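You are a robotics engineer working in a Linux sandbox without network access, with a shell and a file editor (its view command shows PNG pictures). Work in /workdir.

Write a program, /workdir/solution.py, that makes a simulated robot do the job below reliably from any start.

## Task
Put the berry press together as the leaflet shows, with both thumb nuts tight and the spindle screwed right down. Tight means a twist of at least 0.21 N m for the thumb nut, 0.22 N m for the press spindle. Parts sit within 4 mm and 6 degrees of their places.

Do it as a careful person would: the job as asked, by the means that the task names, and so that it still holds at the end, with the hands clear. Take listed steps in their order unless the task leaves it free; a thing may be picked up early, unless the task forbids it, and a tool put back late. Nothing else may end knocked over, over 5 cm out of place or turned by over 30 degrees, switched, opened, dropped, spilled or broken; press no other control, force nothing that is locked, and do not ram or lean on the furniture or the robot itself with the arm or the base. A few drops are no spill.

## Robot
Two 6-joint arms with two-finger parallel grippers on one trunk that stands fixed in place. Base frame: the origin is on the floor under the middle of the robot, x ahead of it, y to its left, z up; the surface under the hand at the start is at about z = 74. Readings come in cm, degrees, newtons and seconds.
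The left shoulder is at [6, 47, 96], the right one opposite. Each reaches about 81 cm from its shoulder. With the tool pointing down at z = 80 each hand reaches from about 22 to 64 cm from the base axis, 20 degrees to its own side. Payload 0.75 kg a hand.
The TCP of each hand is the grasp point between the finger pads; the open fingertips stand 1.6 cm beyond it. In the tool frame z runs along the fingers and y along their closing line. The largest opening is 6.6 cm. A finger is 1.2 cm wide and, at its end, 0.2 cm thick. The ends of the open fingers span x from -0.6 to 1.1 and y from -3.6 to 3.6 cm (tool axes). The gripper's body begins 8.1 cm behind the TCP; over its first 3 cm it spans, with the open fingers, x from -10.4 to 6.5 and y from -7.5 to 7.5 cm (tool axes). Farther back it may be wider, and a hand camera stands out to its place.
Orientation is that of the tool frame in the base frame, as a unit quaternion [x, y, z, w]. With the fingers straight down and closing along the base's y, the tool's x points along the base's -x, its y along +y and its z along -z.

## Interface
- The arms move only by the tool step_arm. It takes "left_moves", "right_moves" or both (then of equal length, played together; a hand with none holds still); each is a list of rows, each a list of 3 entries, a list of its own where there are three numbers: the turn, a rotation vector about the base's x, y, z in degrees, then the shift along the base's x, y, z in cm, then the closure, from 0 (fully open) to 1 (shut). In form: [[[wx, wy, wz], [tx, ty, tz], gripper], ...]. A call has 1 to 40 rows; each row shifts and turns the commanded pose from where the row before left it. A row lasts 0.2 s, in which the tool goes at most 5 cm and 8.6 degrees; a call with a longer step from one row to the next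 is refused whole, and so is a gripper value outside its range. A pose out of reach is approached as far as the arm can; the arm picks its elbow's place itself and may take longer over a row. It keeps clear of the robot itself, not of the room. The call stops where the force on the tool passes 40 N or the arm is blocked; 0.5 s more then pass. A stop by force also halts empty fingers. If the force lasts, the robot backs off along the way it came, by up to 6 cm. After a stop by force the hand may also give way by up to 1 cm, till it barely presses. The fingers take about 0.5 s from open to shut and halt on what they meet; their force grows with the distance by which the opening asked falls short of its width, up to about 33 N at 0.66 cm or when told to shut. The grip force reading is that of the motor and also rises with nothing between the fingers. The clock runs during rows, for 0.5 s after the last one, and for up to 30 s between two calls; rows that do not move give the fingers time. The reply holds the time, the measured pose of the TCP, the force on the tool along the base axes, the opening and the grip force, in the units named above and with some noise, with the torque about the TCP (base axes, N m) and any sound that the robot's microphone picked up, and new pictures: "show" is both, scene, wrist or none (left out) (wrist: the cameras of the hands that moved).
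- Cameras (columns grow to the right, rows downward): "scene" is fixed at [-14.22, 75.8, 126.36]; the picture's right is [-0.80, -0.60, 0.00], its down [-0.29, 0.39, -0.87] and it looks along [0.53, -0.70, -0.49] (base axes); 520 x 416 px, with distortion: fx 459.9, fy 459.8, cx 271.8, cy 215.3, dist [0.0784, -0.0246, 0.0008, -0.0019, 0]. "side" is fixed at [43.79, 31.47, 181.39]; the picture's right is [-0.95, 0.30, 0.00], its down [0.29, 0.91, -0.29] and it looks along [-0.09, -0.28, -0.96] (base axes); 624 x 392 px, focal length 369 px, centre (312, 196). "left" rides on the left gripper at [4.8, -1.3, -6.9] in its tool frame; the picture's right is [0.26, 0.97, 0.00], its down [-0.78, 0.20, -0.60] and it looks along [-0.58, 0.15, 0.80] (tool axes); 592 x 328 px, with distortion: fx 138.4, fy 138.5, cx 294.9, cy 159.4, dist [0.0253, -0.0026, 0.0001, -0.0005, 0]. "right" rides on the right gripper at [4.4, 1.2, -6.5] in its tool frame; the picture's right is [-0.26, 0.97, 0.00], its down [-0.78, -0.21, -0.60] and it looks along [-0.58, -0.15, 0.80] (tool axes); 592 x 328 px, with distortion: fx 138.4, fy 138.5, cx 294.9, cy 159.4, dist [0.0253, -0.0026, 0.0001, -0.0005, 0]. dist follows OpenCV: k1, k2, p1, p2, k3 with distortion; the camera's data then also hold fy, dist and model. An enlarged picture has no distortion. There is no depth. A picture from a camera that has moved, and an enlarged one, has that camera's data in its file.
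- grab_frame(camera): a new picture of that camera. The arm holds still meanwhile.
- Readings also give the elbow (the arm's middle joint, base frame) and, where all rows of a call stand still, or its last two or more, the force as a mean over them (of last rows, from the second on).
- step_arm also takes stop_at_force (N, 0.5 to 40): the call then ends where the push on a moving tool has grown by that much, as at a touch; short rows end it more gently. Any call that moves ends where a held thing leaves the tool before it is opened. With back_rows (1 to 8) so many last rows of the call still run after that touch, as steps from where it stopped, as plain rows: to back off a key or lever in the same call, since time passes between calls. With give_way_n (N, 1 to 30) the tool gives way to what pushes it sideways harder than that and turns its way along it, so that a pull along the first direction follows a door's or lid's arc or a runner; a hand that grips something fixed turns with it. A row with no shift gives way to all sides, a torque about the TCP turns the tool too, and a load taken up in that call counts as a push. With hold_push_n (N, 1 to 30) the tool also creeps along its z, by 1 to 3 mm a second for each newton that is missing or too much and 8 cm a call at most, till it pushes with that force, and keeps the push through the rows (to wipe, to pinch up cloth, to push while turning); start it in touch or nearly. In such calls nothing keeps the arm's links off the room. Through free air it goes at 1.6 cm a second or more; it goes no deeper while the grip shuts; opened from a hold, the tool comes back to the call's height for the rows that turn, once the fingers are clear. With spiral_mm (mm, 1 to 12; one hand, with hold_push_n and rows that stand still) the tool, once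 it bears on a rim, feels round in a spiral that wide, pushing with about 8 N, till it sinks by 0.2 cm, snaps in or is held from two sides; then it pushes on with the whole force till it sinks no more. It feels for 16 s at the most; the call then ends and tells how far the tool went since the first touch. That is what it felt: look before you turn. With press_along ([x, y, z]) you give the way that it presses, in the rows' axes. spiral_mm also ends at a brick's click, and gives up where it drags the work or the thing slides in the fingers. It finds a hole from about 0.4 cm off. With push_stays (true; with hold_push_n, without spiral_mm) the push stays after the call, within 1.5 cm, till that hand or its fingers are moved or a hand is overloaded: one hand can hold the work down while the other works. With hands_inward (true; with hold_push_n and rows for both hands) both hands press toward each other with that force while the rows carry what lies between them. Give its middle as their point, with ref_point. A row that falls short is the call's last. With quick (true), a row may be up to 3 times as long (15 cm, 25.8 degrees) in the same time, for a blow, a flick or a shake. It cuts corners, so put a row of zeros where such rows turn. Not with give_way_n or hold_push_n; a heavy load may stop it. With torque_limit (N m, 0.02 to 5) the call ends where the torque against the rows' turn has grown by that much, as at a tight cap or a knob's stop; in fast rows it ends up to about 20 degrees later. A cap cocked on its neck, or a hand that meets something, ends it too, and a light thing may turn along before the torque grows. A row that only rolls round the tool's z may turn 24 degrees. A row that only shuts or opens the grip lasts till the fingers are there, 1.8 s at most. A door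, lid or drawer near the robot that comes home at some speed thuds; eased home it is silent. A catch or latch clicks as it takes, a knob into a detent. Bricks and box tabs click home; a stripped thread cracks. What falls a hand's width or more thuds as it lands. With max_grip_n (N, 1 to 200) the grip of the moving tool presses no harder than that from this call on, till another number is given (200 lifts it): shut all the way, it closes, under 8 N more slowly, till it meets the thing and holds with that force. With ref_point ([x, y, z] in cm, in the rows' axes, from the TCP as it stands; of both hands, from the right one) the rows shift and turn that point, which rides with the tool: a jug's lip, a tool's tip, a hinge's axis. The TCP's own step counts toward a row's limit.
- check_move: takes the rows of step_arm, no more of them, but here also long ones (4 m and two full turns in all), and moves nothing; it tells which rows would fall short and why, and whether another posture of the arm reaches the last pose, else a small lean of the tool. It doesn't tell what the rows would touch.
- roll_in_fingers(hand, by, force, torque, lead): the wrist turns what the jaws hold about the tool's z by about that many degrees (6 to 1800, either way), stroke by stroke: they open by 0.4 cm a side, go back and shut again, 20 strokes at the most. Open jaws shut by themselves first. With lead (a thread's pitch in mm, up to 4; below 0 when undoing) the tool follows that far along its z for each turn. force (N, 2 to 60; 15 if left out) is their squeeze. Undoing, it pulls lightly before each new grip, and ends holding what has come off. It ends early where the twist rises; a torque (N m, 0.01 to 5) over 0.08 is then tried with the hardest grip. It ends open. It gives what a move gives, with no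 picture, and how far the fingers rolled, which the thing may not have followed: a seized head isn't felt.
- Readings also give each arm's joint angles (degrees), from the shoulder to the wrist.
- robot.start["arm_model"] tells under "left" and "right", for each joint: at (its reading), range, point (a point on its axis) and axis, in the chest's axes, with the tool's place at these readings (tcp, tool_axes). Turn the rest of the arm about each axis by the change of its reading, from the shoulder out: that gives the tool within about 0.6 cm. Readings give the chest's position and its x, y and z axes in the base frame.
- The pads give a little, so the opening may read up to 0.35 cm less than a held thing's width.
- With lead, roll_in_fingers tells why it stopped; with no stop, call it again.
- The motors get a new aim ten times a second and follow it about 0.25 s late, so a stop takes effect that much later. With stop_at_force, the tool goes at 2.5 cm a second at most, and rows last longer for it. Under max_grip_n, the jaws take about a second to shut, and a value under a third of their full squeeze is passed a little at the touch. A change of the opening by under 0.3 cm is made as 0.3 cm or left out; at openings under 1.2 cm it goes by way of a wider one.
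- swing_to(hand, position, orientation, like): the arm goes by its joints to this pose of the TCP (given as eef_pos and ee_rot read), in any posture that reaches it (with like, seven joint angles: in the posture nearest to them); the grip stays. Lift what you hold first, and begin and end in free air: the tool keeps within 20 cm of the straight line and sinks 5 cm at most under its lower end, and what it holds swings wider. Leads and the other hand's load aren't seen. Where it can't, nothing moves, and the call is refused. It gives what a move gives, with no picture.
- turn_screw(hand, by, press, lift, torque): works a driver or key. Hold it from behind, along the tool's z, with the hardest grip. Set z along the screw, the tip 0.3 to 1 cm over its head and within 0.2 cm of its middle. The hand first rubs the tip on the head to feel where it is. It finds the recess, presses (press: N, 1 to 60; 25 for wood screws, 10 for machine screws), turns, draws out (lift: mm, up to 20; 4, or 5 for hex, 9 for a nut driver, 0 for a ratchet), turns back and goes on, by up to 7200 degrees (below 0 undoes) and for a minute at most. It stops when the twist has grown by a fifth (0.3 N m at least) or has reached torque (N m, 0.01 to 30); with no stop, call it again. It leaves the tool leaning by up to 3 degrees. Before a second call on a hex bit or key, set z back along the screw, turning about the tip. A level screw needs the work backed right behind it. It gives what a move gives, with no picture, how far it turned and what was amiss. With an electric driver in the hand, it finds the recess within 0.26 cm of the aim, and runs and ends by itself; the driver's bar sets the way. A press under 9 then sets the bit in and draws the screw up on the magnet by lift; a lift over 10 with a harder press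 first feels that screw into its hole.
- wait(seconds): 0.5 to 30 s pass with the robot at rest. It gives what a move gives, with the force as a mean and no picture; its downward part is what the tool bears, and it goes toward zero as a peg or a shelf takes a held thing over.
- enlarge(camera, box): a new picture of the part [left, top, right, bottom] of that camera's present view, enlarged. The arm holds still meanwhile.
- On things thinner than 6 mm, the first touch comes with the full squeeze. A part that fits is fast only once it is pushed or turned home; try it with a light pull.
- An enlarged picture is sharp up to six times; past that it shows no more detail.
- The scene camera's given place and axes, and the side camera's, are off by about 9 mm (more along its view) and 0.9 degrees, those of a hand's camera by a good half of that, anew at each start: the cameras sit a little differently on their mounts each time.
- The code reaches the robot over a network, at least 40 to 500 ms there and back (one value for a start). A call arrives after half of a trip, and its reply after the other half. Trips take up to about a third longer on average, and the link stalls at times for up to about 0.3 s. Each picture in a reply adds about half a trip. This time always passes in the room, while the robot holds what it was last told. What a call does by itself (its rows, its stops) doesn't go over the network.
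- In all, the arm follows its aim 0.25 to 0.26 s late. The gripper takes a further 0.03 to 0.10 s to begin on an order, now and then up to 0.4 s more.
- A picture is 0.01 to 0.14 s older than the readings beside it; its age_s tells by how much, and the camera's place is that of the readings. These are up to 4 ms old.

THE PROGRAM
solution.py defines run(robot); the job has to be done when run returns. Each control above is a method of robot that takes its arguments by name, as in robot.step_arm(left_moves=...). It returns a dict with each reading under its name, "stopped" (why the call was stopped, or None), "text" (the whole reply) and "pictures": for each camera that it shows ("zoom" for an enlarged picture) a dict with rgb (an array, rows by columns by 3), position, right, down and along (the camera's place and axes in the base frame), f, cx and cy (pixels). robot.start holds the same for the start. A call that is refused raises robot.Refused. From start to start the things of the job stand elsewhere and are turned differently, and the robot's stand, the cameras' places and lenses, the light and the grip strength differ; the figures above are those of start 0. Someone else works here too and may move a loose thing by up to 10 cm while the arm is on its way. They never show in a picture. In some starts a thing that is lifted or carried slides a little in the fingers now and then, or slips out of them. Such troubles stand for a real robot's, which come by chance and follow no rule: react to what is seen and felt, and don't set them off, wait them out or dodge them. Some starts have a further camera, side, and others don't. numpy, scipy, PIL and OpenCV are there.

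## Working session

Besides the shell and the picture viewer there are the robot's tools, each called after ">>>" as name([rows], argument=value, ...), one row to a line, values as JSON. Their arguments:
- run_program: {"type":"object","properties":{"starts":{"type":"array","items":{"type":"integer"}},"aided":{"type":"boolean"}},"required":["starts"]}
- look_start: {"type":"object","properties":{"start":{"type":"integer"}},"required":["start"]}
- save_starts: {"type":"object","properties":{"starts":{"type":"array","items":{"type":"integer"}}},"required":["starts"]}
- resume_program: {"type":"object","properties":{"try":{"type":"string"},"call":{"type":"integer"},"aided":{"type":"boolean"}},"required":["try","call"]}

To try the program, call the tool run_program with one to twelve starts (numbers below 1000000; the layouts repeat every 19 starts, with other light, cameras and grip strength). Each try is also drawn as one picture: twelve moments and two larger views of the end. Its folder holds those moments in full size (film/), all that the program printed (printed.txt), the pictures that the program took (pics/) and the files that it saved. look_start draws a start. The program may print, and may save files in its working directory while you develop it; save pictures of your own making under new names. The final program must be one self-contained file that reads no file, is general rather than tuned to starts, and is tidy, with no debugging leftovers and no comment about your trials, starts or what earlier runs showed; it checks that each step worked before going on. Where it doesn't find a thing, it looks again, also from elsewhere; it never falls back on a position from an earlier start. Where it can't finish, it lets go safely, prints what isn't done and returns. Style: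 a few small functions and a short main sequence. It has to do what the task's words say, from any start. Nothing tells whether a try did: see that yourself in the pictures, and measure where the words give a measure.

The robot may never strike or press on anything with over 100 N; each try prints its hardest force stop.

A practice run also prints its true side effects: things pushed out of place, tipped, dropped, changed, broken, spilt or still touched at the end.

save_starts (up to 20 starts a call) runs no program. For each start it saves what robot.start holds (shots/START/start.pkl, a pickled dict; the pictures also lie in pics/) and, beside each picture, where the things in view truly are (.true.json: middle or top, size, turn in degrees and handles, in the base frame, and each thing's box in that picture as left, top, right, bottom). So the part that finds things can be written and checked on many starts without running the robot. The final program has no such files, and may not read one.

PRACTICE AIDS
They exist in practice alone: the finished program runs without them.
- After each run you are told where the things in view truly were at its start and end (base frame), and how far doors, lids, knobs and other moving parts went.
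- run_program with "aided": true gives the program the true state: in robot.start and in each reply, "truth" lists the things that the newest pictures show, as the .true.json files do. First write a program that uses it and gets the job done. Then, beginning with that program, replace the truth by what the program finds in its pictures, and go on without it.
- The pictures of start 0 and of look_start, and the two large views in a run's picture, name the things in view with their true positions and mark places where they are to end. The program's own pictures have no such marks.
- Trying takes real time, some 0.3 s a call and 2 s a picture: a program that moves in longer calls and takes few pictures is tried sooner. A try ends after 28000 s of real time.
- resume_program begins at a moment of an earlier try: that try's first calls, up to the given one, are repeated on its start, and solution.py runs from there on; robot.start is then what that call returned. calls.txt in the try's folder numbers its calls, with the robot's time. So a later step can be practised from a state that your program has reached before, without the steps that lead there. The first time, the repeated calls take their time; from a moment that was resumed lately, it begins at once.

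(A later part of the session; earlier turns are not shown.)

```bash
cd /workdir; ls; cat build.sh; cat full.sh; cat -n dev/world.py
```

```text
bm.sh
build.sh
dev
dev_bak_0100
dev_bak_0330
dev_bak_039
dev_bak_042
dev_bak_0600
dev_bak_0945
dev_bak_1230
full.sh
lg.sh
lm.sh
m.sh
pics
rs.sh
runs
shots
solution.py
start0
#!/bin/bash
# usage: build.sh file1 file2 ... -> solution.py
( echo "import os; os.environ['OMP_NUM_THREADS']=os.environ['OPENBLAS_NUM_THREADS']='1'"; for f in "$@"; do grep -v -E '^from (vis|kin2|geo|base0|core|world|arm|plan|see|act|lab|main) import' dev/$f; done ) > solution.py
#!/bin/bash
cd /workdir; ./build.sh core.py world.py arm.py plan.py see.py act.py main.py lab.py job.py e8.py && python solution.py && echo built
     1	from core import *
     2	
     3	
     4	# ------------------------------------------------------------------ the press
     5	# The world's frame has its origin on the board, where the middle of the press's base belongs.
     6	
     7	BOARD_X, BOARD_Y, TABLE_Z = (-19, 11), (-39, 39), -1.2
     8	RACK = [shift(-7.5 + 7 * i, 17 + 5.5 * j) @ rz(-90) for j in range(4) for i in range(2)]
     9	POST_STANDS = [shift(7.5, 20), shift(7.5, 28)]
    10	HOLDER = shift(5, -33)
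    11	RODS = [shift(y=8.6), shift(y=-8.6)]
    12	ROD_TOP, BEAM_TOP = 16.4, 15
    13	
    14	
    15	def base_solids():
    16	    """The tray with its pockets, the rods on their blocks and the spout."""
    17	    solids = [lathe('shade', [(7.09, 0.3), (7.09, 2.02)], n=32), lathe('blue', [(3.63, 1.9), (3.63, 2.03)])]
    18	    solids += ring('blue', [(6.87, 0.3), (7.19, 0.3), (7.19, 2.51), (6.87, 2.51)], 32)
    19	    solids += ring('steel', [(5.25, 2), (5.76, 2), (5.76, 3.81), (5.37, 3.81), (5.25, 3.56)])
    20	    solids += ring('steel', [(3.33, 2), (3.75, 2), (3.75, 3.56), (3.63, 3.81), (3.33, 3.81)])
    21	    c, s = np.cos(np.pi / 8), np.sin(np.pi / 8)
    22	    wedge = [[(w / s, 0, z), (5.4, (w - 5.4 * s) / c, z), (5.4, (5.4 * s - w) / c, z)]
    23	             for w, z in ((1.29, 2), (1.29, 3.56), (1.41, 3.81))]
    24	    solids += [Solid('steel', carry(rz(22.5 + 45 * k), wedge)) for k in range(8)]
    25	    for rod in RODS:
    26	        solids += [block('blue', [(2.14, 1.78, 0), (2.14, 1.78, 1.95)], rod),
    27	                   lathe('rod', [(0.39, 1.95), (0.39, 15.05)], rod, 16),
    28	                   lathe('bright', [(0.39, 15.05), (0.39, 16.15), (0.3, ROD_TOP)], rod, 16)]
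    29	    return solids + [box('blue', (-9.97, -7.1), (-1.11, 1.11), (1.13, 2.07))]
    30	
    31	
    32	def rack_solids():
    33	    """The staves' racks and the spindle's holder."""
    34	    return [lathe('oak', [(1.7, 0), (1.7, 3.2)], HOLDER), lathe('hole', [(0.7, 3.1), (0.7, 3.2003)], HOLDER),
    35	            *(block('oak', [(1.3, 1.85, 0), (1.3, 1.85, 1.38)], slot) for slot in RACK),
    36	            *(block('hole', [(0.75, 1.3, 1.3), (0.75, 1.3, 1.3803)], slot) for slot in RACK)]
    37	
    38	
    39	STANDS = Model(rack_solids())
    40	BOARD = Model([box('board', BOARD_X, BOARD_Y, (TABLE_Z, 0))])
    41	TABLE = Model([box('table', (-150, 150), (-200, 200), (-3, TABLE_Z))])
    42	PLATFORM = Model([box('dark', (-20, 18), (-60, 60), (77.5, 83.5))])  # the robot's own, in its base frame
    43	PLATFORM_EDGE = grid([18], np.arange(-60, 60, 1.), [77.5, 83.5])
    44	GROUND = [(TABLE, shift()), (BOARD, shift()), (STANDS, shift())]
    45	
    46	
    47	def floor_at(points):
    48	    """Height of the board or the table under these points."""
    49	    x, y = points[..., 0], points[..., 1]
    50	    return np.where((x > BOARD_X[0]) & (x < BOARD_X[1]) & (np.abs(y) < BOARD_Y[1]), 0, TABLE_Z)
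    51	
    52	
    53	def relief(points, base):
    54	    """Height of what a fallen part can lie on: the floor, a rack, or the tray and the pockets of the base at this pose."""
    55	    away = norm(points[..., :2] - base[:2, 3], axis=-1)
    56	    on_rack = np.any([(np.abs(points[..., :2] - slot[:2, 3]) < (1.8, 1.25)).all(-1) for slot in RACK], axis=0)
    57	    return np.select([away < 3.3, away < 5.8, away < 7.2, on_rack], [2, 3.8, 2.5, 1.38], floor_at(points))
    58	
    59	
    60	# ------------------------------------------------------------------ the gripper (tool axes)
    61	
    62	PAD_X, TIP_Z, WIDEST = 0.3, 1.65, 6.6
    63	BODY = [((-1.8, 2.3), (-7.5, 7.5), (-10.7, -8.1)), ((-2.9, 3.5), (-5, 5), (-10.7, -9.7)),  # rail and its plate,
    64	        ((2.5, 6.3), (-2.6, 2.6), (-10.8, -6.6)), ((-10.4, 0), (-2.4, 2.4), (-15.5, -8.8)),  # the two cameras,
    65	        ((-3, 3), (-3, 3), (-24, -10))]                                                    # the wrist
    66	BODY_MODEL = Model([box('dark', *limits) for limits in BODY])
    67	LIMB = Model([box('dark', (-5, 5), (-4, 4), (-5, 33))])
    68	
    69	
    70	def finger(side):
    71	    """Its end, and the rest."""
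    72	    rings = [[(x, side * y, z) for x, y in ((x0, inner), (x1, inner), (x1, outer), (x0, outer))]
    73	             for x0, x1, inner, outer, z in
    74	             ((-0.2, 0.81, 0, 0.115, TIP_Z), (-1.98, 1.9, 0.49, 2.28, -3.52), (-2.6, 3.2, 0.6, 2.9, -5),
    75	              (-2.4, 3, 0.6, 2.9, -8.1))]
    76	    return Model([Solid('dark', rings[:2])]), Model([Solid('dark', rings[1:3]), Solid('dark', rings[2:])])
    77	
    78	
    79	FINGERS = [(finger(side)[piece], side) for piece in (0, 1) for side in (1, -1)]
    80	
    81	
    82	def gripper_room(points, opening):
    83	    """About how far points (tool axes) are from the gripper; its body counts as 5 mm larger."""
    84	    x, y, z = points[..., 0], np.abs(points[..., 1]), points[..., 2]
    85	    back, out = np.minimum(TIP_Z - z, 6.5), y - opening / 2
    86	    room = np.maximum(np.maximum(np.abs(z + 3.2) - 4.85, np.abs(x - PAD_X) - 0.6 - 0.2 * back - 0.02 * back ** 2),
    87	                      np.maximum(-out, out - 0.2 - 0.38 * back))
    88	    for (x0, x1), (_, y1), (z0, z1) in BODY:
    89	        room = np.minimum(room, np.maximum(np.maximum(np.maximum(x0 - x, x - x1), np.maximum(z0 - z, z - z1)),
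    90	                                           y - y1) - 0.5)
    91	    return room
    92	
    93	
    94	def open_room(points):
    95	    """How far points are from the board, the table and the leaflet that leans behind them."""
    96	    x, y, z = np.moveaxis(points, -1, 0)
    97	    return np.minimum(z - floor_at(points), 13.5 + 0.55 * z + 2 * np.maximum(-26 - y, 0) - x)
    98	
    99	
   100	def tool_room(tools, openings, cloud):
   101	    """The least distance from the gripper to its surroundings, for each tool pose."""
   102	    openings = np.broadcast_to(openings, len(tools))
   103	    tips = grid([-0.3, 0.9], [-0.5, 0.5], [TIP_Z]) * np.c_[np.ones(len(tools)), openings + 0.4,
   104	                                                           np.ones(len(tools))][:, None]
   105	    room = np.minimum(open_room(carry(tools, tips)).min(1), open_room(carry(tools, BODY_MODEL.a[:, :3])).min(1) - 0.3)
   106	    for i, (tool, opening) in enumerate(zip(tools, openings)):
   107	        if room[i] > 0:
   108	            points = (cloud - tool[:3, 3]) @ tool[:3, :3]
   109	            near = points[(points[:, 2] < 3) & (np.abs(points[:, 1]) < 9)]
   110	            room[i] = gripper_room(near, opening).min(initial=room[i])
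   111	    return room
   112	
   113	
   114	# ------------------------------------------------------------------ the parts
   115	
   116	
   117	class Spot:
   118	    """Where a part is let go (on the base or in the world), how far it slides down to get there, and how little that is liked.
   119	
   120	    turns: the ways in which it may be turned there, if these are more than its look-alikes."""
   121	
   122	    def __init__(self, place, rise=0., cost=0., on=None, turns=None):
   123	        self.place, self.rise, self.cost, self.on, self.turns = place, rise, cost, on, turns
   124	
   125	    @property
   126	    def pose(self):
   127	        return self.on.pose @ self.place if self.on else self.place
   128	
   129	
   130	PLAY = 0.8  # the fingers open this much wider than what they take
   131	
   132	
   133	class Kind:
   134	    """A sort of part: its shape, how often it repeats in a turn, how it rests on a flat, and its grasps.
   135	
   136	    rests: (turn, cost of putting it down so; None: never). holds: (frame whose y is the closing line, width, its distance past the TCP, cost)."""
   137	
   138	    def __init__(self, name, weight, solids, repeats, rests, holds):
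   139	        self.name, self.weight, self.model, self.round = name, weight, Model(solids), repeats > 2
   140	        inner = [(s.centre + 0.75 * (point - s.centre), s.stuff) for s in solids if s.stuff != 'hole'
   141	                 for point in Model([s]).cloud]
   142	        self.samples, stuffs = map(np.array, zip(*(inner[int(k)] for k in np.linspace(0, len(inner) - 1, 60))))
   143	        self.stuffs, self.stuff_of = np.unique(stuffs, return_inverse=True)
   144	        self.foot = self.model.corners * [0.85, 0.85, 0] * (name in ('hoop', 'beam'))
   145	        self.turns = rz(np.arange(repeats) * 360 / repeats)
   146	        self.rests = [self.grounded(T) for T, _ in rests]
   147	        self.parks = [(self.grounded(T), cost) for T, cost in rests if cost is not None]
   148	        grasps = [(tool, width, cost) for frame, width, depth, cost in holds
   149	                  for tool in frame @ ry(np.arange(0, 360, 7.5)) @ shift(-PAD_X, 0, -depth)
   150	                  if gripper_room(carry(inv(tool), self.model.cloud), width + 0.3).min() > 0.1]
   151	        self.grasps, self.widths, self.costs = map(np.array, zip(*grasps))
   152	
   153	    def grounded(self, T):
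   154	        return shift(z=-carry(T, self.model.a)[:, 2].min()) @ T
   155	
   156	    def nearest(self, pose, to):
   157	        """Of the poses that look the same as `pose`, the one that is turned most like `to`."""
   158	        if not self.round:
   159	            alike = pose @ self.turns
   160	            return alike[np.einsum('nij,ij->n', alike[:, :3, :3], to[:3, :3]).argmax()]
   161	        return pose @ rz(heading(inv(pose) @ to))
   162	
   163	
   164	def bore(radius, height, at=shift()):
   165	    return lathe('hole', [(radius, -0.0003), (radius, height + 0.0003)], at, 16)
   166	
   167	
   168	STAVE = Kind('stave', 0.2, [block('oak', [(0.7, 1.25, 0), (0.7, 1.25, 6.38)]),
   169	                            block('oak', [(0.38, 1.25, 6.38), (0.38, 1.25, 7.65), (0.13, 1.05, 8.2)])],
   170	             2, [(shift(), 2), (rx(90), None), (ry(90), None)],
   171	             [(shift(z=5.6) @ rz(90), 1.4, 0.8, 0), (shift(z=7.2) @ rz(90), 0.76, 1.0, 0.5),
   172	              (shift(z=5.6), 2.5, 0.8, 0.3), (shift(z=7.0), 2.5, 1.0, 0.6),
   173	              (shift(z=5.2), 2.5, 1.3, 4), (shift(z=3), 2.5, 1.3, 6), (shift(z=3) @ rz(90), 1.4, 1.0, 6)])
   174	HOOP = Kind('hoop', 0.5, ring('steel', [(4.94, 0), (5.47, 0), (5.47, 1.6), (4.94, 1.6)])
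   175	            + [box('steel', (s * 5.4, s * 8.07), (-0.68, 0.68), (0, 1.6)) for s in (-1, 1)],
   176	            2, [(shift(), 0)], [(shift(x, 0, 0.95), 1.36, 1.05, 0) for x in (-6.7, 6.7)])
   177	RAM = Kind('ram', 0.6,
   178	           [lathe('beech', [(2.85, 0), (3.19, 0.34), (3.19, 1.4)], n=32), lathe('beech', [(1.2, 1.4), (1.2, 9.5)])],
   179	           24, [(shift(), 0), (ry(102), None)], [(shift(z=8.2), 2.4, 0.7, 0), (shift(z=6), 2.4, 0.7, 0.3)])
   180	POST = Kind('post', 0.3, [lathe('oak', [(1.2, 0), (1.2, 11)]), bore(0.44, 11)],
   181	            24, [(shift(), 0), (ry(90), None)],
   182	            [(shift(z=z), 2.4, depth, cost)
   183	             for z, depth, cost in ((9.5, 0.4, 0.3), (7.5, 0.4, 0), (5.5, 0.4, 0.1), (8, 1, 4), (4, 1, 4))])
   184	BEAM = Kind('beam', 4.6, [box('blue', (-1.6, 1.6), (-10.2, 10.2), (0, 2)), bore(0.65, 2)]
   185	            + [bore(0.47, 2, rod) for rod in RODS],
   186	            2, [(shift(), 0), (ry(90), None)],
   187	            [(shift(0, y, 1.1) @ rz(90), 3.2, 0.9, (y / 2) ** 2) for y in span(4, 2)]
   188	            + [(shift(z=1.5) @ rz(90), 3.2, 1.05, 2)]
   189	            + [(shift(x, 0, 1) @ rx(90), 2, 0.9, 0) for x in (-0.7, 0.7)])
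   190	NUT = Kind('nut', 0.2,
   191	           [lathe('brass', [(0.78, 0), (0.78, 0.5)]), lathe('brass', [(1.42, 0.5), (1.42, 1.6)]), bore(0.4, 1.6)],
   192	           24, [(shift(), 0), (ry(90), 3), (ry(180), None)],
   193	           [(shift(z=1.05), 2.84, 1.0, 0), (shift(z=0.85), 2.84, 1.2, 6)])
   194	SPINDLE = Kind('spindle', 0.5, [rounded('beech', 3.2, 0.79, 5.2, 7, 0.33), lathe('mirror', [(1.1, 3.05), (1.1, 5.2)]),
   195	                           lathe('bright', [(0.3, 0), (0.59, 0.68), (0.59, 3.05)], n=16)],
   196	               2, [(rx(90), 1)], [(shift(z=6.2), 1.5, 0.95, 0), (shift(z=3.6) @ rz(90), 2.2, 0.9, 0.3)]
   197	               + [(shift(x, 0, 6.1) @ rx(90), 1.8, 1.1, 1) for x in (-2.5, 2.5)])
   198	
   199	BASE = Kind('base', 0, base_solids(), 1,
   200	            [],  # it is pulled by the outer wall of a pocket, and pushed at its rim with empty fingers
   201	            [(rz(way) @ shift(5.45, 0, 3.1) @ ry(tilt) @ rz(flip), 0.6 + tilt / 50, 0.95, tilt / 15)
   202	             for way, tilt, flip in grid([135, 180, 225], [0, 15], [-90, 90])]
   203	            + [(rz(way) @ shift(8.3, 0, 1.2) @ rz(spin) @ rx(tilt), 0, TIP_Z, 0)
   204	               for way, spin, tilt in grid([130, 138, 145, 215, 222, 230], range(0, 360, 45), [-25, 0, 25])])
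   205	
   206	SEATS = {  # on the base, in the leaflet's order: poses, and how far the part slides down
   207	    STAVE: ([rz(45 * k) @ shift(4.5, 0, 2) for k in range(8)], 1.8),
   208	    HOOP: ([shift(z=8.38)], 1.8),
   209	    RAM: ([shift(z=2)], 8.2),
   210	    POST: ([rod @ shift(z=2) for rod in RODS], ROD_TOP - 2),
   211	    BEAM: ([shift(z=BEAM_TOP - 2)], ROD_TOP - BEAM_TOP + 2),
   212	    NUT: ([rod @ shift(z=ROD_TOP - 0.6) for rod in RODS], 0.6),
   213	    SPINDLE: ([shift(z=BEAM_TOP - 2)], 2)}
   214	THREADS = {NUT: (0.15, BEAM_TOP),
   215	           SPINDLE: (0.175, BEAM_TOP - 3)}  # the pitch, and the height at which the part is tight
   216	ANY_WAY = rz(np.arange(0, 360, 15))
   217	SOCKETS = {STAVE: [Spot(slot, 1.4) for slot in RACK], SPINDLE: [Spot(HOLDER @ shift(z=0.15), 3.05, turns=ANY_WAY)]}
   218	
   219	
   220	class Part:
   221	    """doubt: the covariance of a step in the part's own axes. stray: the step by which a running fit has moved it.
   222	
   223	    seat: its spot in the press, once it is there."""
   224	
   225	    def __init__(self, kind, pose, doubt):
   226	        self.kind, self.pose, self.doubt, self.stray, self.seat = kind, pose, 0, np.zeros(6), None
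   227	        self.loosen(doubt)
   228	
   229	    def loosen(self, doubt):
   230	        told = np.r_[np.ones(5), not self.kind.round]
   231	        self.doubt = (self.doubt + doubt) * np.outer(told, told)
   232	
   233	    @property
   234	    def middle(self):
   235	        return carry(self.pose, self.kind.model.middle)
   236	
   237	    @property
   238	    def corners(self):
   239	        return carry(self.pose, self.kind.model.corners)
   240	
   241	    @property
   242	    def cloud(self):
   243	        return carry(self.pose, self.kind.model.cloud)
   244	
   245	    @property
   246	    def as_it_is(self):
   247	        """How it would rest on a flat if it kept its present turn."""
   248	        return self.kind.grounded(shift(*-self.pose[:3, 3]) @ self.pose)
   249	
   250	    @property
   251	    def sunk(self):
   252	        """How deep it would be in the board or the table."""
   253	        return np.sort(floor_at(self.cloud) - self.cloud[:, 2])[-3]
   254	
   255	    def strayed_from(self, pose):
   256	        return norm(self.corners - carry(pose, self.kind.model.corners), axis=1).max()
   257	
   258	    def depth_in(self, spots):
   259	        """How far the part reaches into one of these spots."""
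   260	        feet = [(self.pose[:3, 3] - spot.pose[:3, 3], spot.rise) for spot in spots if lean(self.pose) < 25]
   261	        return max([0] + [rise - z for (x, y, z), rise in feet if np.hypot(x, y) < 1.2])
```

```bash
cd /workdir/dev; cat -n arm.py
```

```text
     1	from world import *
     2	
     3	
     4	# ------------------------------------------------------------------ one arm
     5	# Joints: waist, shoulder (from upright), elbow (from straight), forearm roll, wrist pitch, wrist roll.
     6	
     7	STIFFNESS = 2.3                                            # of shoulder and elbow, N m per degree
     8	STICTION = np.array([0.13, 0.95, 0.42, 0.1, 0.12, 0.1])  # how far a joint's aim must lead it before it moves
     9	DRAG = np.array([0, -0.33, -0.03, 0, 0, 0])                # the lead in the middle of that band
    10	SAG = np.array([0, 0.55, 0.5, 0, 0, 0])                    # a further lag, which the force doesn't show
    11	LIMITS = np.array([[-150, -60, 10, -170, 8, -172], [150, 79, 150, 170, 123, 172]])
    12	
    13	
    14	class Mishap(Exception):
    15	    """Something went wrong that is worth another try."""
    16	
    17	
    18	def ease(s):
    19	    s = np.clip(s, 0, 1)
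    20	    return s * s * (3 - 2 * s)
    21	
    22	
    23	class Hand:
    24	    """An arm with its gripper and camera, in the world's frame.
    25	
    26	    errors: true less read, as learnt from the pictures: six joints, the shoulder's place, a step of the camera's mount."""
    27	
    28	    def __init__(self, robot, side, base):
    29	        self.robot, self.side, self.base = robot, side, base
    30	        model = robot.start['arm_model'][side]
    31	        points = np.array(model['point'] + [model['tcp']])[[1, 3, 5, 7]]
    32	        self.shoulder, self.lengths = points[0] + robot.start['chest position'], norm(np.diff(points, axis=0), axis=1)
    33	        self.first_doubt = np.diag(np.square([1.5, 1.5, 2, 4, 3, 4, 1.2, 1.2, 0.6, 0, 0, 0, 0, 0, 0]))
    34	        self.errors, self.doubt = np.zeros(15), self.first_doubt + np.diag(np.square([0] * 9 + [0.35, 0.35, 0.6, 0.4, 0.4, 0.4]))
    35	        self.stray, self.closure, self.load, self.hold, self.hop = np.zeros(15), 0., None, None, None
    36	        self.read = self.aim = self.solve(self.read_pose(robot.start))
    37	        self.drift = 10
    38	        self.note(robot.start)
    39	        self.mount = inv(self.read_pose(robot.start)) @ View(robot.start['pictures'][side]).read
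    40	        self.lens = View(robot.start['pictures'][side])
    41	
    42	    # -- kinematics in the robot's base frame, and in the world's
    43	
    44	    def chain(self, q):
    45	        upper, fore, hand = self.lengths
    46	        waist, shoulder, elbow, roll, pitch, twist = np.moveaxis(q, -1, 0)
    47	        return shift(*self.shoulder) @ rz(waist) @ ry(shoulder) @ shift(z=upper) @ ry(elbow) @ shift(z=fore) @ rz(roll) @ ry(pitch) @ shift(z=hand) @ rz(twist)
    48	
    49	    def solve(self, T, least_bend=0):
    50	        upper, fore, hand = self.lengths
    51	        x, y, z = np.moveaxis(T[..., :3, 3] - hand * T[..., :3, 2] - self.shoulder, -1, 0)
    52	        elbow = np.arccos(np.clip((x * x + y * y + z * z - upper ** 2 - fore ** 2) / (2 * upper * fore),
    53	                                  -1, np.cos(np.radians(least_bend))))
    54	        shoulder = np.arctan2(np.hypot(x, y), z) - np.arctan2(fore * np.sin(elbow), upper + fore * np.cos(elbow))
    55	        R = ry(-np.degrees(shoulder + elbow)) @ rz(-np.degrees(np.arctan2(y, x))) @ T
    56	        return np.degrees(np.stack([np.arctan2(y, x), shoulder, elbow, np.arctan2(R[..., 1, 2], R[..., 0, 2]),
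    57	                                    np.arccos(np.clip(R[..., 2, 2], -1, 1)), np.arctan2(R[..., 2, 1], -R[..., 2, 0])], -1))
    58	
    59	    @property
    60	    def stand(self):
    61	        """The robot's base frame, as this arm has found it."""
    62	        return self.base @ shift(*self.errors[6:9])
    63	
    64	    def tool_at(self, read, errors=None):
    65	        errors = self.errors if errors is None else errors
    66	        return self.base @ shift(*errors[6:9]) @ self.chain(read + errors[:6])
    67	
    68	    def camera_at(self, read, errors=None):
    69	        errors = self.errors if errors is None else errors
    70	        return self.tool_at(read, errors) @ self.mount @ motion(errors[9:])
    71	
    72	    def joints_for(self, tools, least_bend=25):
    73	        """The readings at which the tool truly has these poses, or comes as near as it can."""
    74	        return np.clip(self.solve(inv(self.stand) @ tools, least_bend + self.errors[2]) - self.errors[:6], *LIMITS)
    75	
    76	    def own_room(self, tools, openings):
    77	        """How far the robot will reckon the gripper to be from its platform; it doesn't go where they would touch."""
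    78	        return gripper_room(carry(inv(self.chain(self.joints_for(tools))), PLATFORM_EDGE),
    79	                            openings[:, None]).min(-1) + 0.3
    80	
    81	    def slopes(self, pose_at):
    82	        """Steps of the tool or the camera, in its own axes, per unit of each error."""
    83	        moved = np.array([pose_at(self.read, self.errors + 0.01 * e) for e in np.eye(15)])
    84	        return gap(shift(), inv(pose_at(self.read)) @ moved).T / 0.01
    85	
    86	    @property
    87	    def pose(self):
    88	        return self.tool_at(self.read)
    89	
    90	    @property
    91	    def holding(self):
    92	        return self.opening > self.hop.width - 0.55
    93	
    94	    def strain(self, tools):
    95	        """How awkward these tool poses are for the arm; infinite where it can't hold them well."""
    96	        _, shoulder, elbow, roll, pitch, twist = np.moveaxis(self.joints_for(tools), -1, 0)
    97	        cost = (np.maximum(48 - elbow, 0) / 16) ** 2 + (np.maximum(36 - elbow, 0) / 5) ** 2 + ((180 - lean(tools)) / 40) ** 2 + (roll / 60) ** 2 + (20 / pitch) ** 2 + (twist / 150) ** 4
    98	        fine = (elbow > 26) & (elbow < 135) & (shoulder < 77) & (np.abs(roll) < 150) & (pitch > 16) & (pitch < 118) & (np.abs(twist) < 165)
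    99	        return np.where(fine & (lean(tools) > 95), cost, np.inf)
   100	
   101	    # -- readings
   102	
   103	    def read_pose(self, reply):
   104	        T = shift(*reply[self.side + '_eef_pos'])
   105	        T[:3, :3] = Rotation.from_quat(reply[self.side + '_ee_rot']).as_matrix()
   106	        return T
   107	
   108	    def moved_to(self, read):
   109	        travel = np.abs(read - self.read).max()
   110	        self.doubt = self.doubt + np.diag(np.square([0.1] * 6 + [0.06] * 3 + [0] * 6)) * (0.05 + travel / 30)
   111	        self.read, self.drift = read, self.drift + (travel / 10) ** 2
   112	        self.carry_load()
   113	
   114	    def carry_load(self):
   115	        if self.load:
   116	            self.load.pose = self.pose @ self.hold
   117	
   118	    def note(self, reply, free=True):
   119	        """Takes a reply in. In free air the force tells how far shoulder and elbow lag, and so where the motors aim."""
   120	        self.moved_to(self.solve(self.read_pose(reply)))
   121	        self.opening = reply[self.side + '_finger_gap']
   122	        self.force = np.array(reply.get(self.side + '_mean force', reply[self.side + '_contact_force']))
   123	        wrists = self.chain(self.read + np.vstack([np.zeros(6), np.eye(6) / 100])) @ [0, 0, -self.lengths[2], 1]
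   124	        weight = self.load.kind.weight if self.load else 0
   125	        self.lead = (wrists[0] - wrists[1:])[:, :3] @ (self.force
   126	                                                       + weight * UP) * np.degrees(1) / STIFFNESS * [0, 1, 1, 0, 0, 0]
   127	        if free:
   128	            self.drift = (self.drift + 0.05) / (self.drift + 1.05)
   129	            self.aim = self.aim + self.drift * (self.read + self.lead - self.aim)
   130	        if np.abs(self.read + self.lead - self.aim).max() > 8:
   131	            self.aim = self.read + self.lead
   132	
   133	    # -- moving
   134	
   135	    def leads(self, path):
   136	        """How far the aims have to lead on this way through joint readings."""
   137	        reach = norm(carry(self.chain(path[-1]), [0, 0, -10])[:2] - self.shoulder[:2])
   138	        slip, leads = np.zeros(6), []
   139	        for step in np.diff(path, axis=0, prepend=[self.read]):
   140	            slip = np.clip(slip + step / 0.12, -1, 1)
   141	            leads.append((DRAG + slip * STICTION) * [1, reach / 55, 1, 1, 1, 1])
   142	        return np.array(leads)
   143	
   144	    def rows_to(self, aims):
   145	        poses = self.chain(np.vstack([self.aim, aims]) - SAG)
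   146	        steps, self.aim = gap(poses[:-1], poses[1:]), aims[-1]
   147	        parts = np.ceil(np.maximum(norm(steps[:, :3], axis=1) / 4.9, norm(steps[:, 3:], axis=1) / 8.5)
   148	                        + 1e-6).astype(int)
   149	        return [[list(step[3:]), list(step[:3]), self.closure]
   150	                for step in np.repeat(steps / parts[:, None], parts, axis=0)]
   151	
   152	    def send(self, rows, free, **options):
   153	        for first in range(0, len(rows), 40):
   154	            reply = self.robot.step_arm(**{self.side + '_moves': rows[first:first + 40]}, **options)
   155	            self.note(reply, free and first + 40 >= len(rows))
   156	            if reply['stopped']:
   157	                self.aim, self.drift = self.read + self.lead, 10
   158	                return reply['stopped']
   159	
   160	    def follow(self, path, free=True, **options):
   161	        """Runs through joint readings, a row each; tells why it was stopped, if it was. free: no touch is expected."""
   162	        stopped = self.send(self.rows_to(path + self.leads(path)) + [[[0, 0, 0], [0, 0, 0], self.closure]] * 2,
   163	                            free, **options)
   164	        if stopped and self.hop:
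   165	            self.note(self.robot.wait(seconds=0.6), False)
   166	        if self.load and not self.holding:
   167	            raise Mishap(f'the {self.load.kind.name} slipped out of the fingers')
   168	        if stopped and free:
   169	            raise Mishap(stopped)
   170	        return stopped
   171	
   172	    def line(self, *goals, pace=1.5):
   173	        """Joint readings along straight ways from pose to pose, at about `pace` cm a row."""
   174	        poses = [self.pose]
   175	        for goal in goals:
   176	            step = gap(poses[-1], goal)
   177	            rows = int(np.ceil(max(norm(step[:3]) / pace, norm(step[3:]) / 4) + 1e-6))
   178	            poses += list(nudge(poses[-1], ease(np.arange(1, rows + 1) / rows)[:, None] * step))
   179	        return self.joints_for(np.array(poses[1:]))
   180	
   181	    def off(self, goal):
   182	        """How far the tool, or the foot of its load, is beside where this pose has it; height counts less."""
   183	        points = carry(self.hold, self.load.kind.foot) if self.load else [[0, 0, 1]]
   184	        return norm((carry(goal, points) - carry(self.pose, points)) * [1, 1, 0.3], axis=1).max()
   185	
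   186	    def move(self, goal, within=0.3, pace=1.5, free=True):
   187	        """Goes straight to a pose; tries again while it is farther off than that."""
   188	        for _ in range(4):
   189	            self.follow(self.line(goal, pace=pace), free)
   190	            if self.off(goal) < within:
   191	                break
   192	
   193	    def haul(self, way):
   194	        """Takes the tool along a way against a steady drag: the aims move on by what is missing of each short step.
   195	
   196	        Fingers that push ease off upward where they bear down, which adds to the drag, and stop once they climb."""
   197	        start, length, pushing = self.pose, norm(way), not self.hop.width
   198	        self.follow(self.line(shift(*unit(way) * 0.5) @ start), False)
   199	        for _ in range(10 + int(2 * length)):
   200	            moved = (self.pose - start)[:3, 3]
   201	            done, rise = moved @ unit(way), pushing * np.clip(moved[2] + 0.04 * self.force[2], -0.3, 1)
   202	            if done > length - 0.3 or pushing and done > 1.5 and moved[2] > 0.35:
   203	                break
   204	            missing = self.joints_for(shift(*unit(way) * (done + 0.7) + rise * UP) @ start) - self.read
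   205	            aims = np.linspace(self.aim, self.aim + missing * [1 if pushing else 2, 1, 1, 1, 1, 0.5], 4)[1:]
   206	            if self.send(self.rows_to(aims), False):
   207	                break
   208	
   209	    def open_to(self, opening, at=None, **options):
   210	        """Moves the fingers, with the joints at rest in the middle of their friction."""
   211	        rows = self.rows_to((self.read if at is None else self.joints_for(at)) + self.leads(self.read[None]))
   212	        self.closure = float(np.clip(1 - opening / WIDEST, 0, 1))
   213	        self.send(rows + [[[0, 0, 0], [0, 0, 0], self.closure]], False, **options)
   214	
   215	    def picture(self, points=None):
   216	        """What the hand's camera sees; enlarged to these points, if any are given."""
   217	        if points is None:
   218	            view = View(self.robot.grab_frame(camera=self.side)['pictures'][self.side])
   219	        else:
   220	            self.lens.pose = self.camera_at(self.read)
   221	            view = View(self.robot.enlarge(camera=self.side, box=self.lens.frame(points, 5))['pictures']['zoom'])
   222	        self.moved_to(self.solve(view.read @ inv(self.mount)))
   223	        view.source, view.joints, view.opening, view.pose = self, self.read, self.opening, self.camera_at(self.read)
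   224	        return view
   225	
   226	    def limbs(self):
   227	        """The arm's bulk, as models with their poses."""
   228	        q = self.read + self.errors[:6]
   229	        upper = self.stand @ shift(*self.shoulder) @ rz(q[0]) @ ry(q[1])
   230	        return [(LIMB, upper), (LIMB, upper @ shift(z=self.lengths[0]) @ ry(q[2])), (BODY_MODEL, self.pose)]
   231	
   232	
   233	class Eye:
   234	    """The fixed camera."""
   235	
   236	    def __init__(self, robot, base):
   237	        self.robot, self.lens = robot, View(robot.start['pictures']['scene'])
   238	        self.first_doubt = self.doubt = spread(1.2, 1.2)
   239	        self.pose, self.stray = base @ self.lens.read, np.zeros(6)
   240	
   241	    def picture(self, points):
   242	        self.lens.pose = self.pose
   243	        view = View(self.robot.enlarge(camera='scene', box=self.lens.frame(points, 6))['pictures']['zoom'])
   244	        view.source, view.pose = self, self.pose
   245	        return view
```

```bash
cd /workdir/dev; cat -n plan.py
```

```text
     1	from arm import *
     2	
     3	
     4	# ------------------------------------------------------------------ planning
     5	
     6	RNG = np.random.default_rng(0)
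     7	Hop = namedtuple('Hop', 'part hand grasp width source spot turn')
     8	Hop.__doc__ = """One pick and place: the tool's pose in the part's axes, the spots from and to which it goes, and how the part is turned there."""
     9	
    10	
    11	def way_out(kind, tools):
    12	    """The way on which open fingers leave a part: as nearly up as their closing line allows, but straight back from under the spindle's handle."""
    13	    closing = tools[..., :3, 1]
    14	    return -tools[..., :3, 2] if kind is SPINDLE else unit(UP - closing * closing[..., 2:])
    15	
    16	
    17	def backed(kind, tools, distance):
    18	    result = tools.copy()
    19	    result[..., :3, 3] += way_out(kind, tools) * np.asarray(distance)[..., None]
    20	    return result
    21	
    22	
    23	def hover_height(kind, pose, tools):
    24	    """How far the fingers have to back off to be clear of the part."""
    25	    tips, way = tools[..., :3, 3] + TIP_Z * tools[..., :3, 2], way_out(kind, tools)
    26	    return np.clip((way @ carry(pose, kind.model.cloud).T).max(-1) - (way * tips).sum(-1) + 1.5, 2.7, 8)
    27	
    28	
    29	def levelled(kind, pose):
    30	    """A round part's pose, spun so that its y is level."""
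    31	    side = np.cross(UP, pose[:3, 2])
    32	    if not kind.round or norm(side) < 0.03:
    33	        return pose
    34	    x, y, _ = side @ pose[:3, :3]
    35	    return pose @ rz(np.degrees(np.arctan2(-x, y)))
    36	
    37	
    38	def in_sight(hand, tools, points):
    39	    """The share of these points that the hand's camera has in the band between its fingers and the picture's top."""
    40	    x, y, z = np.moveaxis(carry(inv(tools), points) - hand.mount[:3, 3], -1, 0)
    41	    return ((x > -0.45 * z) & (x < 0.24 * z) & (np.abs(y) < 1.5 * z)).mean(-1)
    42	
    43	
    44	def grasp_costs(hand, kind, spot, cloud):
    45	    """For every grasp of a part on this spot (only the present one, if it is held): its cost, and how the part is best turned for it."""
    46	    pose, rise, turns = spot.pose, spot.rise, kind.turns if spot.turns is None else spot.turns
    47	    grasps, widths = (inv(hand.hold)[None], np.array([hand.hop.width])) if hand.load else (kind.grasps, kind.widths)
    48	    tools = pose @ turns @ grasps[:, None]
    49	    costs = hand.strain(tools) + (np.abs(tools[..., 2, 1]) / 0.5) ** 2
    50	    some = np.nonzero(costs < 14)
    51	    tools, opening = tools[some], widths[some[0]] + PLAY
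    52	    stages = [tools, backed(kind, tools, 1.2), backed(kind, tools, hover_height(kind, pose, tools)),
    53	              shift(z=rise / 2 + 0.7) @ tools, shift(z=rise + 1.5) @ tools]
    54	    cost = np.max([costs[some]] + [hand.strain(stage) for stage in (stages[2], stages[4])], axis=0)
    55	    if spot.on:
    56	        cost += 2 * np.maximum(1 - in_sight(hand, stages[4], carry(spot.on.pose, BASE.samples)) / 0.35, 0) ** 2
    57	    cloud = cloud[norm(cloud - pose[:3, 3], axis=1) < 25 + rise + norm(kind.model.high[:2])]
    58	    room = np.where(cost < 16, 2., 0)
    59	    for stage in stages:
    60	        free = room > 0.1
    61	        room[free] = np.min([room[free], tool_room(stage[free], opening[free], cloud),
    62	                             hand.own_room(stage[free], opening[free])], axis=0)
    63	    costs = np.full(costs.shape, np.inf)
    64	    costs[some] = np.where(room > 0.1, cost + (0.3 / np.maximum(room, 0.1)) ** 2, np.inf)
    65	    return costs.min(1), turns[costs.argmin(1)]
    66	
    67	
    68	def free_places(bench, kind, rest, cloud, cost=0):
    69	    """Spots on the board or the table, handy and clear of all else, for a part that is put down like this."""
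    70	    around, spots = cKDTree(cloud[cloud[:, 2] > -0.5, :2]), []
    71	    places = grid(np.arange(-22, 9, 2), np.arange(-48, 49, 2))
    72	    places = np.c_[places, floor_at(places)]
    73	    for yaw in [0] if kind.round and rest[2, 2] > 0.99 else range(0, 180 if rest[2, 2] > 0.99 else 360, 30):
    74	        points = places[:, None] + carry(rz(yaw) @ rest, kind.model.cloud[::1 + len(kind.model.cloud) // 60])
    75	        free = (np.ptp(floor_at(points * [[[[0.96]]], [[[1.04]]]]),
    76	                       axis=(0, 2)) == 0) & (np.abs(points[..., 0] + 7) < 17.5).all(1)
    77	        free &= around.query(points[..., :2], distance_upper_bound=2.5)[0].min(1) > 2.5
    78	        for handy in carry(bench.stand, [(32, y, 75) for y in (0, 0, 0, 25, -25)]):
    79	            if free.any():
    80	                place = places[free][(norm(places - handy, axis=1) - 3 * places[:, 2])[free].argmin()]
    81	                free &= norm(places - place, axis=1) > 7
    82	                spots.append(Spot(shift(*place) @ rz(yaw) @ rest, cost=cost - place[2]))
    83	    return spots
    84	
    85	
    86	def parking(bench, part, cloud):
    87	    """Other spots where a part can be put down, to be taken again otherwise or by the other hand."""
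    88	    kind = part.kind
    89	    spots = [spot for spot in SOCKETS.get(kind, []) if norm(cloud - carry(spot.pose, [0, 0, 5.5]), axis=1).min() > 1.6]
    90	    fallen = [(part.as_it_is, 5)] if kind in (STAVE, POST, RAM) and lean(part.pose) > 60 else []
    91	    for rest, cost in kind.parks + fallen:
    92	        spots += free_places(bench, kind, rest, cloud, cost)
    93	    return [spot for spot in spots if spot.turns is not None
    94	            or part.strayed_from(kind.nearest(spot.pose, part.pose)) > 1.5]
    95	
    96	
    97	def filling_order(bench, kind):
    98	    """The seats of this kind, ordered so that the ones that are filled first hinder the others least."""
    99	    def cost(seat):
   100	        filled = np.vstack([cloud] + [carry(other.pose, kind.model.cloud) for other in seats if other is not seat])
   101	        return min(min(grasp_costs(hand, kind, seat, filled)[0] + kind.costs) for hand in bench.hands)
   102	
   103	    seats, cloud, order = list(bench.seats[kind]), bench.cloud(*bench.loose(kind)), []
   104	    while seats:
   105	        order.insert(0, min(seats, key=cost))
   106	        seats.remove(order[0])
   107	    return order
   108	
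   109	
   110	def way_in(bench):
   111	    """How the base gets to where one arm reaches all of it from above: straight toward the robot, then slantwise.
   112	
   113	    Returns the two stops, the parts that lie in the way, and the level points that the base sweeps."""
   114	    def swept(corner, end):
   115	        low = BASE.model.cloud[BASE.model.cloud[:, 2] < 2.1][::2, :2]
   116	        return cKDTree((np.vstack([np.linspace((0, 0), corner, 8), np.linspace(corner, end, 6)])[:, None]
   117	                        + low).reshape(-1, 2))
   118	
   119	    def blocks(points):
   120	        return way.query(points[:, :2], distance_upper_bound=1.5)[0].min() < 1.5
   121	
   122	    straight, aside = grid(np.arange(0, 14, 0.5), span(10, 0.5)).T
   123	    corners, ends, options = np.c_[-straight, 0 * aside], np.c_[-straight - np.abs(aside), aside], []
   124	    reach = np.array([norm(ends - carry(hand.stand, hand.shoulder)[:2], axis=1) for hand in bench.hands])
   125	    costs = (np.maximum(reach - 53, 0) ** 2 + [[0], [2]]).min(0) + 0.25 * norm(ends, axis=1) + (straight > 0) / 2
   126	    for k in np.argsort(np.where(ends[:, 0] > -14.2, costs, np.inf)):
   127	        if options and costs[k] > min(options)[0]:
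   128	            break
   129	        way = swept(corners[k], ends[k])
   130	        if not blocks(STANDS.cloud):
   131	            options.append((costs[k] + 2 * sum(blocks(part.cloud) for part in bench.loose()), k))
   132	    k = min(options)[1]
   133	    way = swept(corners[k], ends[k])
   134	    return [corners[k], ends[k]], [part for part in bench.loose() if blocks(part.cloud)], way.data
   135	
   136	
   137	def plan(bench, parts, goals, whim=0, dislike=0):
   138	    """The first hop of the cheapest chain of hops that brings one of the parts to one of the goals, or None.
   139	
   140	    whim: how much chance is added to the costs, so that a second try goes another way. dislike: a further cost for each grasp."""
   141	    def add(spot, cloud):
   142	        spots.append(spot)
   143	        tables.append([grasp_costs(hand, kind, spot, cloud) for hand in bench.hands])
   144	
   145	    kind, spots, tables = parts[0].kind, [], []
   146	    cloud = bench.cloud(*bench.riders(parts[0])) if len(parts) == 1 else bench.cloud()
   147	    for part in parts:
   148	        add(Spot(levelled(kind, part.pose), part.depth_in(SOCKETS.get(kind, []) + goals), np.inf), bench.cloud(part))
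   149	    ends = [np.inf] * len(parts) + [0] * len(goals)
   150	    for batch in (lambda: goals), (lambda: parking(bench, parts[0], cloud)):
   151	        for spot in batch():
   152	            add(spot, cloud)
   153	        costs = np.array([[table[0] for table in pair] for pair in tables])
   154	        costs += whim * RNG.random(costs.shape)
   155	        hops = costs[:, None] + costs + kind.costs + dislike + np.array([spot.cost + 4
   156	                                                                         for spot in spots])[:, None, None]
   157	        cheapest, onward = hops.min((2, 3)), np.r_[ends, np.full(len(spots) - len(ends), np.inf)]
   158	        for _ in range(2):
   159	            onward[len(ends):] = (cheapest + onward).min(1)[len(ends):]
   160	        totals = cheapest[:len(parts)] + onward
   161	        if totals.min() < 10:
   162	            break
   163	    if np.isfinite(totals.min()):
   164	        source, to = np.unravel_index(totals.argmin(), totals.shape)
   165	        h, g = np.unravel_index(hops[source, to].argmin(), hops.shape[2:])
   166	        part, taken, put = parts[source], tables[source][h][1][g], tables[to][h][1][g]
   167	        grasp = inv(part.pose) @ spots[source].pose @ taken @ kind.grasps[g]
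   168	        return Hop(part, bench.hands[h], grasp, kind.widths[g], Spot(part.pose, spots[source].rise),
   169	                   spots[to], put @ kind.grasps[g] @ inv(grasp))
   170	
   171	
   172	def plan_onward(bench, hop, spots):
   173	    """The hop carried on to the best of these spots, with the part as it now lies in the fingers; None if no spot will do."""
   174	    options = [(*grasp_costs(hop.hand, hop.part.kind, spot, bench.cloud(hop.part)), spot) for spot in spots]
   175	    costs, turns, spot = min(options, key=lambda option: option[0][0] + option[2].cost, default=([np.inf], None, None))
   176	    return hop._replace(grasp=inv(hop.hand.hold), spot=spot, turn=turns[0]) if np.isfinite(costs[0]) else None
   177	
   178	
   179	def slip_room(grasp):
   180	    """How far the gripper stays from the seated hoop if fingers that push the base slip over its rim and along it."""
   181	    tip = carry(grasp, [PAD_X, 0, TIP_Z])
   182	    slipped = np.array([shift(*carry(rz(way), tip * [0.75, 0.75, 2]) - tip) @ grasp for way in (-18, 0, 18)])
   183	    return gripper_room(carry(inv(slipped) @ SEATS[HOOP][0][0], HOOP.model.cloud), 0).min()
   184	
   185	
   186	def plan_slide(bench, place, whim):
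   187	    """A hop that takes the base up to 5 cm nearer to a place, and that way.
   188	
   189	    It goes along the line through the base's middle and the fingers; the arm is stiffest where that line meets its shoulder."""
   190	    base, way = bench.base, np.r_[place - bench.base.pose[:2, 3], 0]
   191	    tools = base.pose @ BASE.grasps
   192	    outward = unit((carry(tools, [[PAD_X, 0, 1]])[:, 0] - base.pose[:3, 3]) * [1, 1, 0])
   193	    forward, pushing = outward * np.sign(BASE.widths - 0.1)[:, None], BASE.widths == 0
   194	    in_line = np.array([outward @ unit((carry(hand.stand, hand.shoulder) - base.middle) * [1, 1, 0])
   195	                        for hand in bench.hands])
   196	    ahead, tight = forward @ unit(way), np.maximum(2 - np.array([slip_room(grasp) for grasp in BASE.grasps]), 0)
   197	    dislike = np.where(ahead > 0.5, 30 * (1 - ahead) + pushing * (200 * (1 - in_line) + 10 * tight), np.inf)
   198	    hop = plan(bench, [base], [Spot(shift(*unit(way) * min(norm(way), 5)) @ base.pose)], whim, dislike)
   199	    if not hop:
   200	        return None, way
   201	    forward = forward[np.abs(BASE.grasps - hop.grasp).sum((1, 2)).argmin()]
   202	    return hop, forward * min(forward @ way + (hop.width == 0), 5)
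   203	
   204	
   205	def plan_stroke(bench, part):
   206	    """A hop that only takes hold of a part on its thread, and how many degrees clockwise it can be turned in that hold."""
   207	    kind, cloud, options = part.kind, bench.cloud(part), []
   208	    pose = shift(*part.pose[:3, 3]) @ rz(heading(part.pose))
   209	    for hand in bench.hands:
   210	        for g in np.flatnonzero((lean(kind.grasps) > 141) & (kind.costs == 0)):
   211	            tools = pose @ rz(np.arange(0, -720, -15)) @ kind.grasps[g]
   212	            costs = np.maximum(hand.strain(tools), hand.strain(backed(kind, tools, 3)))
   213	            costs[np.tile(tool_room(tools[:24], kind.widths[g] + PLAY, cloud) < 0.2, 2)] = np.inf
   214	            smooth = np.abs(np.diff(hand.joints_for(tools), axis=0)).max(1) < 40
   215	            for first in range(0, 24, 24 // len(kind.turns)):
   216	                steps = min(np.argmin(np.r_[(np.isfinite(costs[1:]) & smooth)[first:], False]), 18)
   217	                worth = steps - (180 - lean(kind.grasps[g])) / 4 - costs[first:first + steps + 1].max() / 2
   218	                options.append((worth, len(options), 15 * steps,
   219	                                Hop(part, hand, inv(pose) @ tools[first], kind.widths[g], Spot(part.pose), None, None)))
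   220	    worth, _, angle, hop = max(options)
   221	    return (hop, angle) if np.isfinite(worth) and angle else (None, 0)
   222	
   223	
   224	def clearance(hand, tools, cloud):
   225	    """How much room (5 at the most) the gripper and its load have at these poses."""
   226	    free = tool_room(tools, max(hand.opening, WIDEST * (1 - hand.closure)), cloud)
   227	    if hand.load:
   228	        points = carry(tools @ hand.hold, hand.load.kind.model.cloud[::2])
   229	        free = np.minimum(free, np.minimum(cKDTree(cloud).query(points, distance_upper_bound=5)[0],
   230	                                           open_room(points)).min(1))
   231	    return np.minimum(free, 5)
   232	
   233	
   234	def route(hand, goal, cloud):
   235	    """Joint readings for a way through free air to these: straight up as far as is needed, across and down; slowly where it is narrow."""
   236	    def raised(joints, level):
   237	        tool = hand.tool_at(joints)
   238	        rises = np.arange(1, min(level - carry(tool, lowest)[:, 2].min(), 22), 1.2)
   239	        return np.vstack([joints, *(hand.joints_for(shift(z=rise) @ tool, min(joints[2], 33)) for rise in rises)])
   240	
   241	    tried, lowest = [], carry(hand.hold, hand.load.kind.model.corners) if hand.load else [[0, 0, TIP_Z]]
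   242	    for level in (0, 5, 8, 12, 16, 21, 26):
   243	        stops = np.vstack([raised(hand.read, level), raised(goal, level)[::-1]])
   244	        path = np.vstack([hand.read] + [np.linspace(a, b, 2 + int(norm((b - a) / [1.5, 1.5, 2.5, 5, 4, 6])))[1:]
   245	                                        for a, b in zip(stops, stops[1:])])
   246	        tools = hand.tool_at(path)
   247	        steps, free = gap(tools[:-1], tools[1:]), clearance(hand, tools, cloud)
   248	        aside = np.r_[0, np.cumsum(norm(steps * [1, 1, 0.2, 0.1, 0.1, 0.1], axis=1))]
   249	        wanted = np.minimum(np.minimum(free[0] + 0.3 * aside, free[-1] + 0.3 * (aside[-1] - aside)) - 0.3, 2.5)
   250	        tried.append((max((wanted - free).max(), 0) + level / 100, len(tried), path, steps, free))
   251	        if (free >= wanted).all():
   252	            break
   253	    _, _, path, steps, free = min(tried)
   254	    lengths = np.maximum(norm(steps[:, :3], axis=1), norm(steps[:, 3:], axis=1) / 2) + 1e-6
   255	    done = np.cumsum(lengths) - lengths / 2
   256	    paces = np.minimum(np.clip(0.5 + free[1:], 1, 4), np.sqrt(0.2 + 1.5 * np.minimum(done, lengths.sum() - done)))
   257	    rows = np.r_[0, np.cumsum(lengths / paces)]
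   258	    marks = np.linspace(0, rows[-1], 3 + int(rows[-1]))[1:]
   259	    return np.transpose([np.interp(marks, rows, joint) for joint in path.T])
   260	
   261	
   262	def viewpoint(hand, target, distance, cloud, slant=0):
   263	    """A tool pose at which the hand's camera has the target in clear view, about `slant` degrees from above."""
   264	    way, tilt, roll, extra = grid(np.arange(0, 360, 15), np.arange(0, 76, 7.5), np.arange(0, 360, 30), [0, 4, 8, 14]).T
   265	    tools = shift(*target) @ rz(way) @ ry(180 - tilt) @ rz(roll) @ motion(np.outer(distance + extra, [0, 0, -1, 0, 0, 0])) @ ry(8) @ shift(*-hand.mount[:3, 3])
   266	    costs = hand.strain(tools) + ((tilt - slant)
   267	                                  / 20) ** 2 + extra / 4 + (norm(hand.joints_for(tools) - hand.read, axis=1) / 120) ** 2
   268	    order = np.argsort(costs)[:min(300, np.isfinite(costs).sum())]
   269	    free = order[tool_room(tools[order], WIDEST, cloud) > 3]
   270	    return tools[free[0]] if len(free) else None
```

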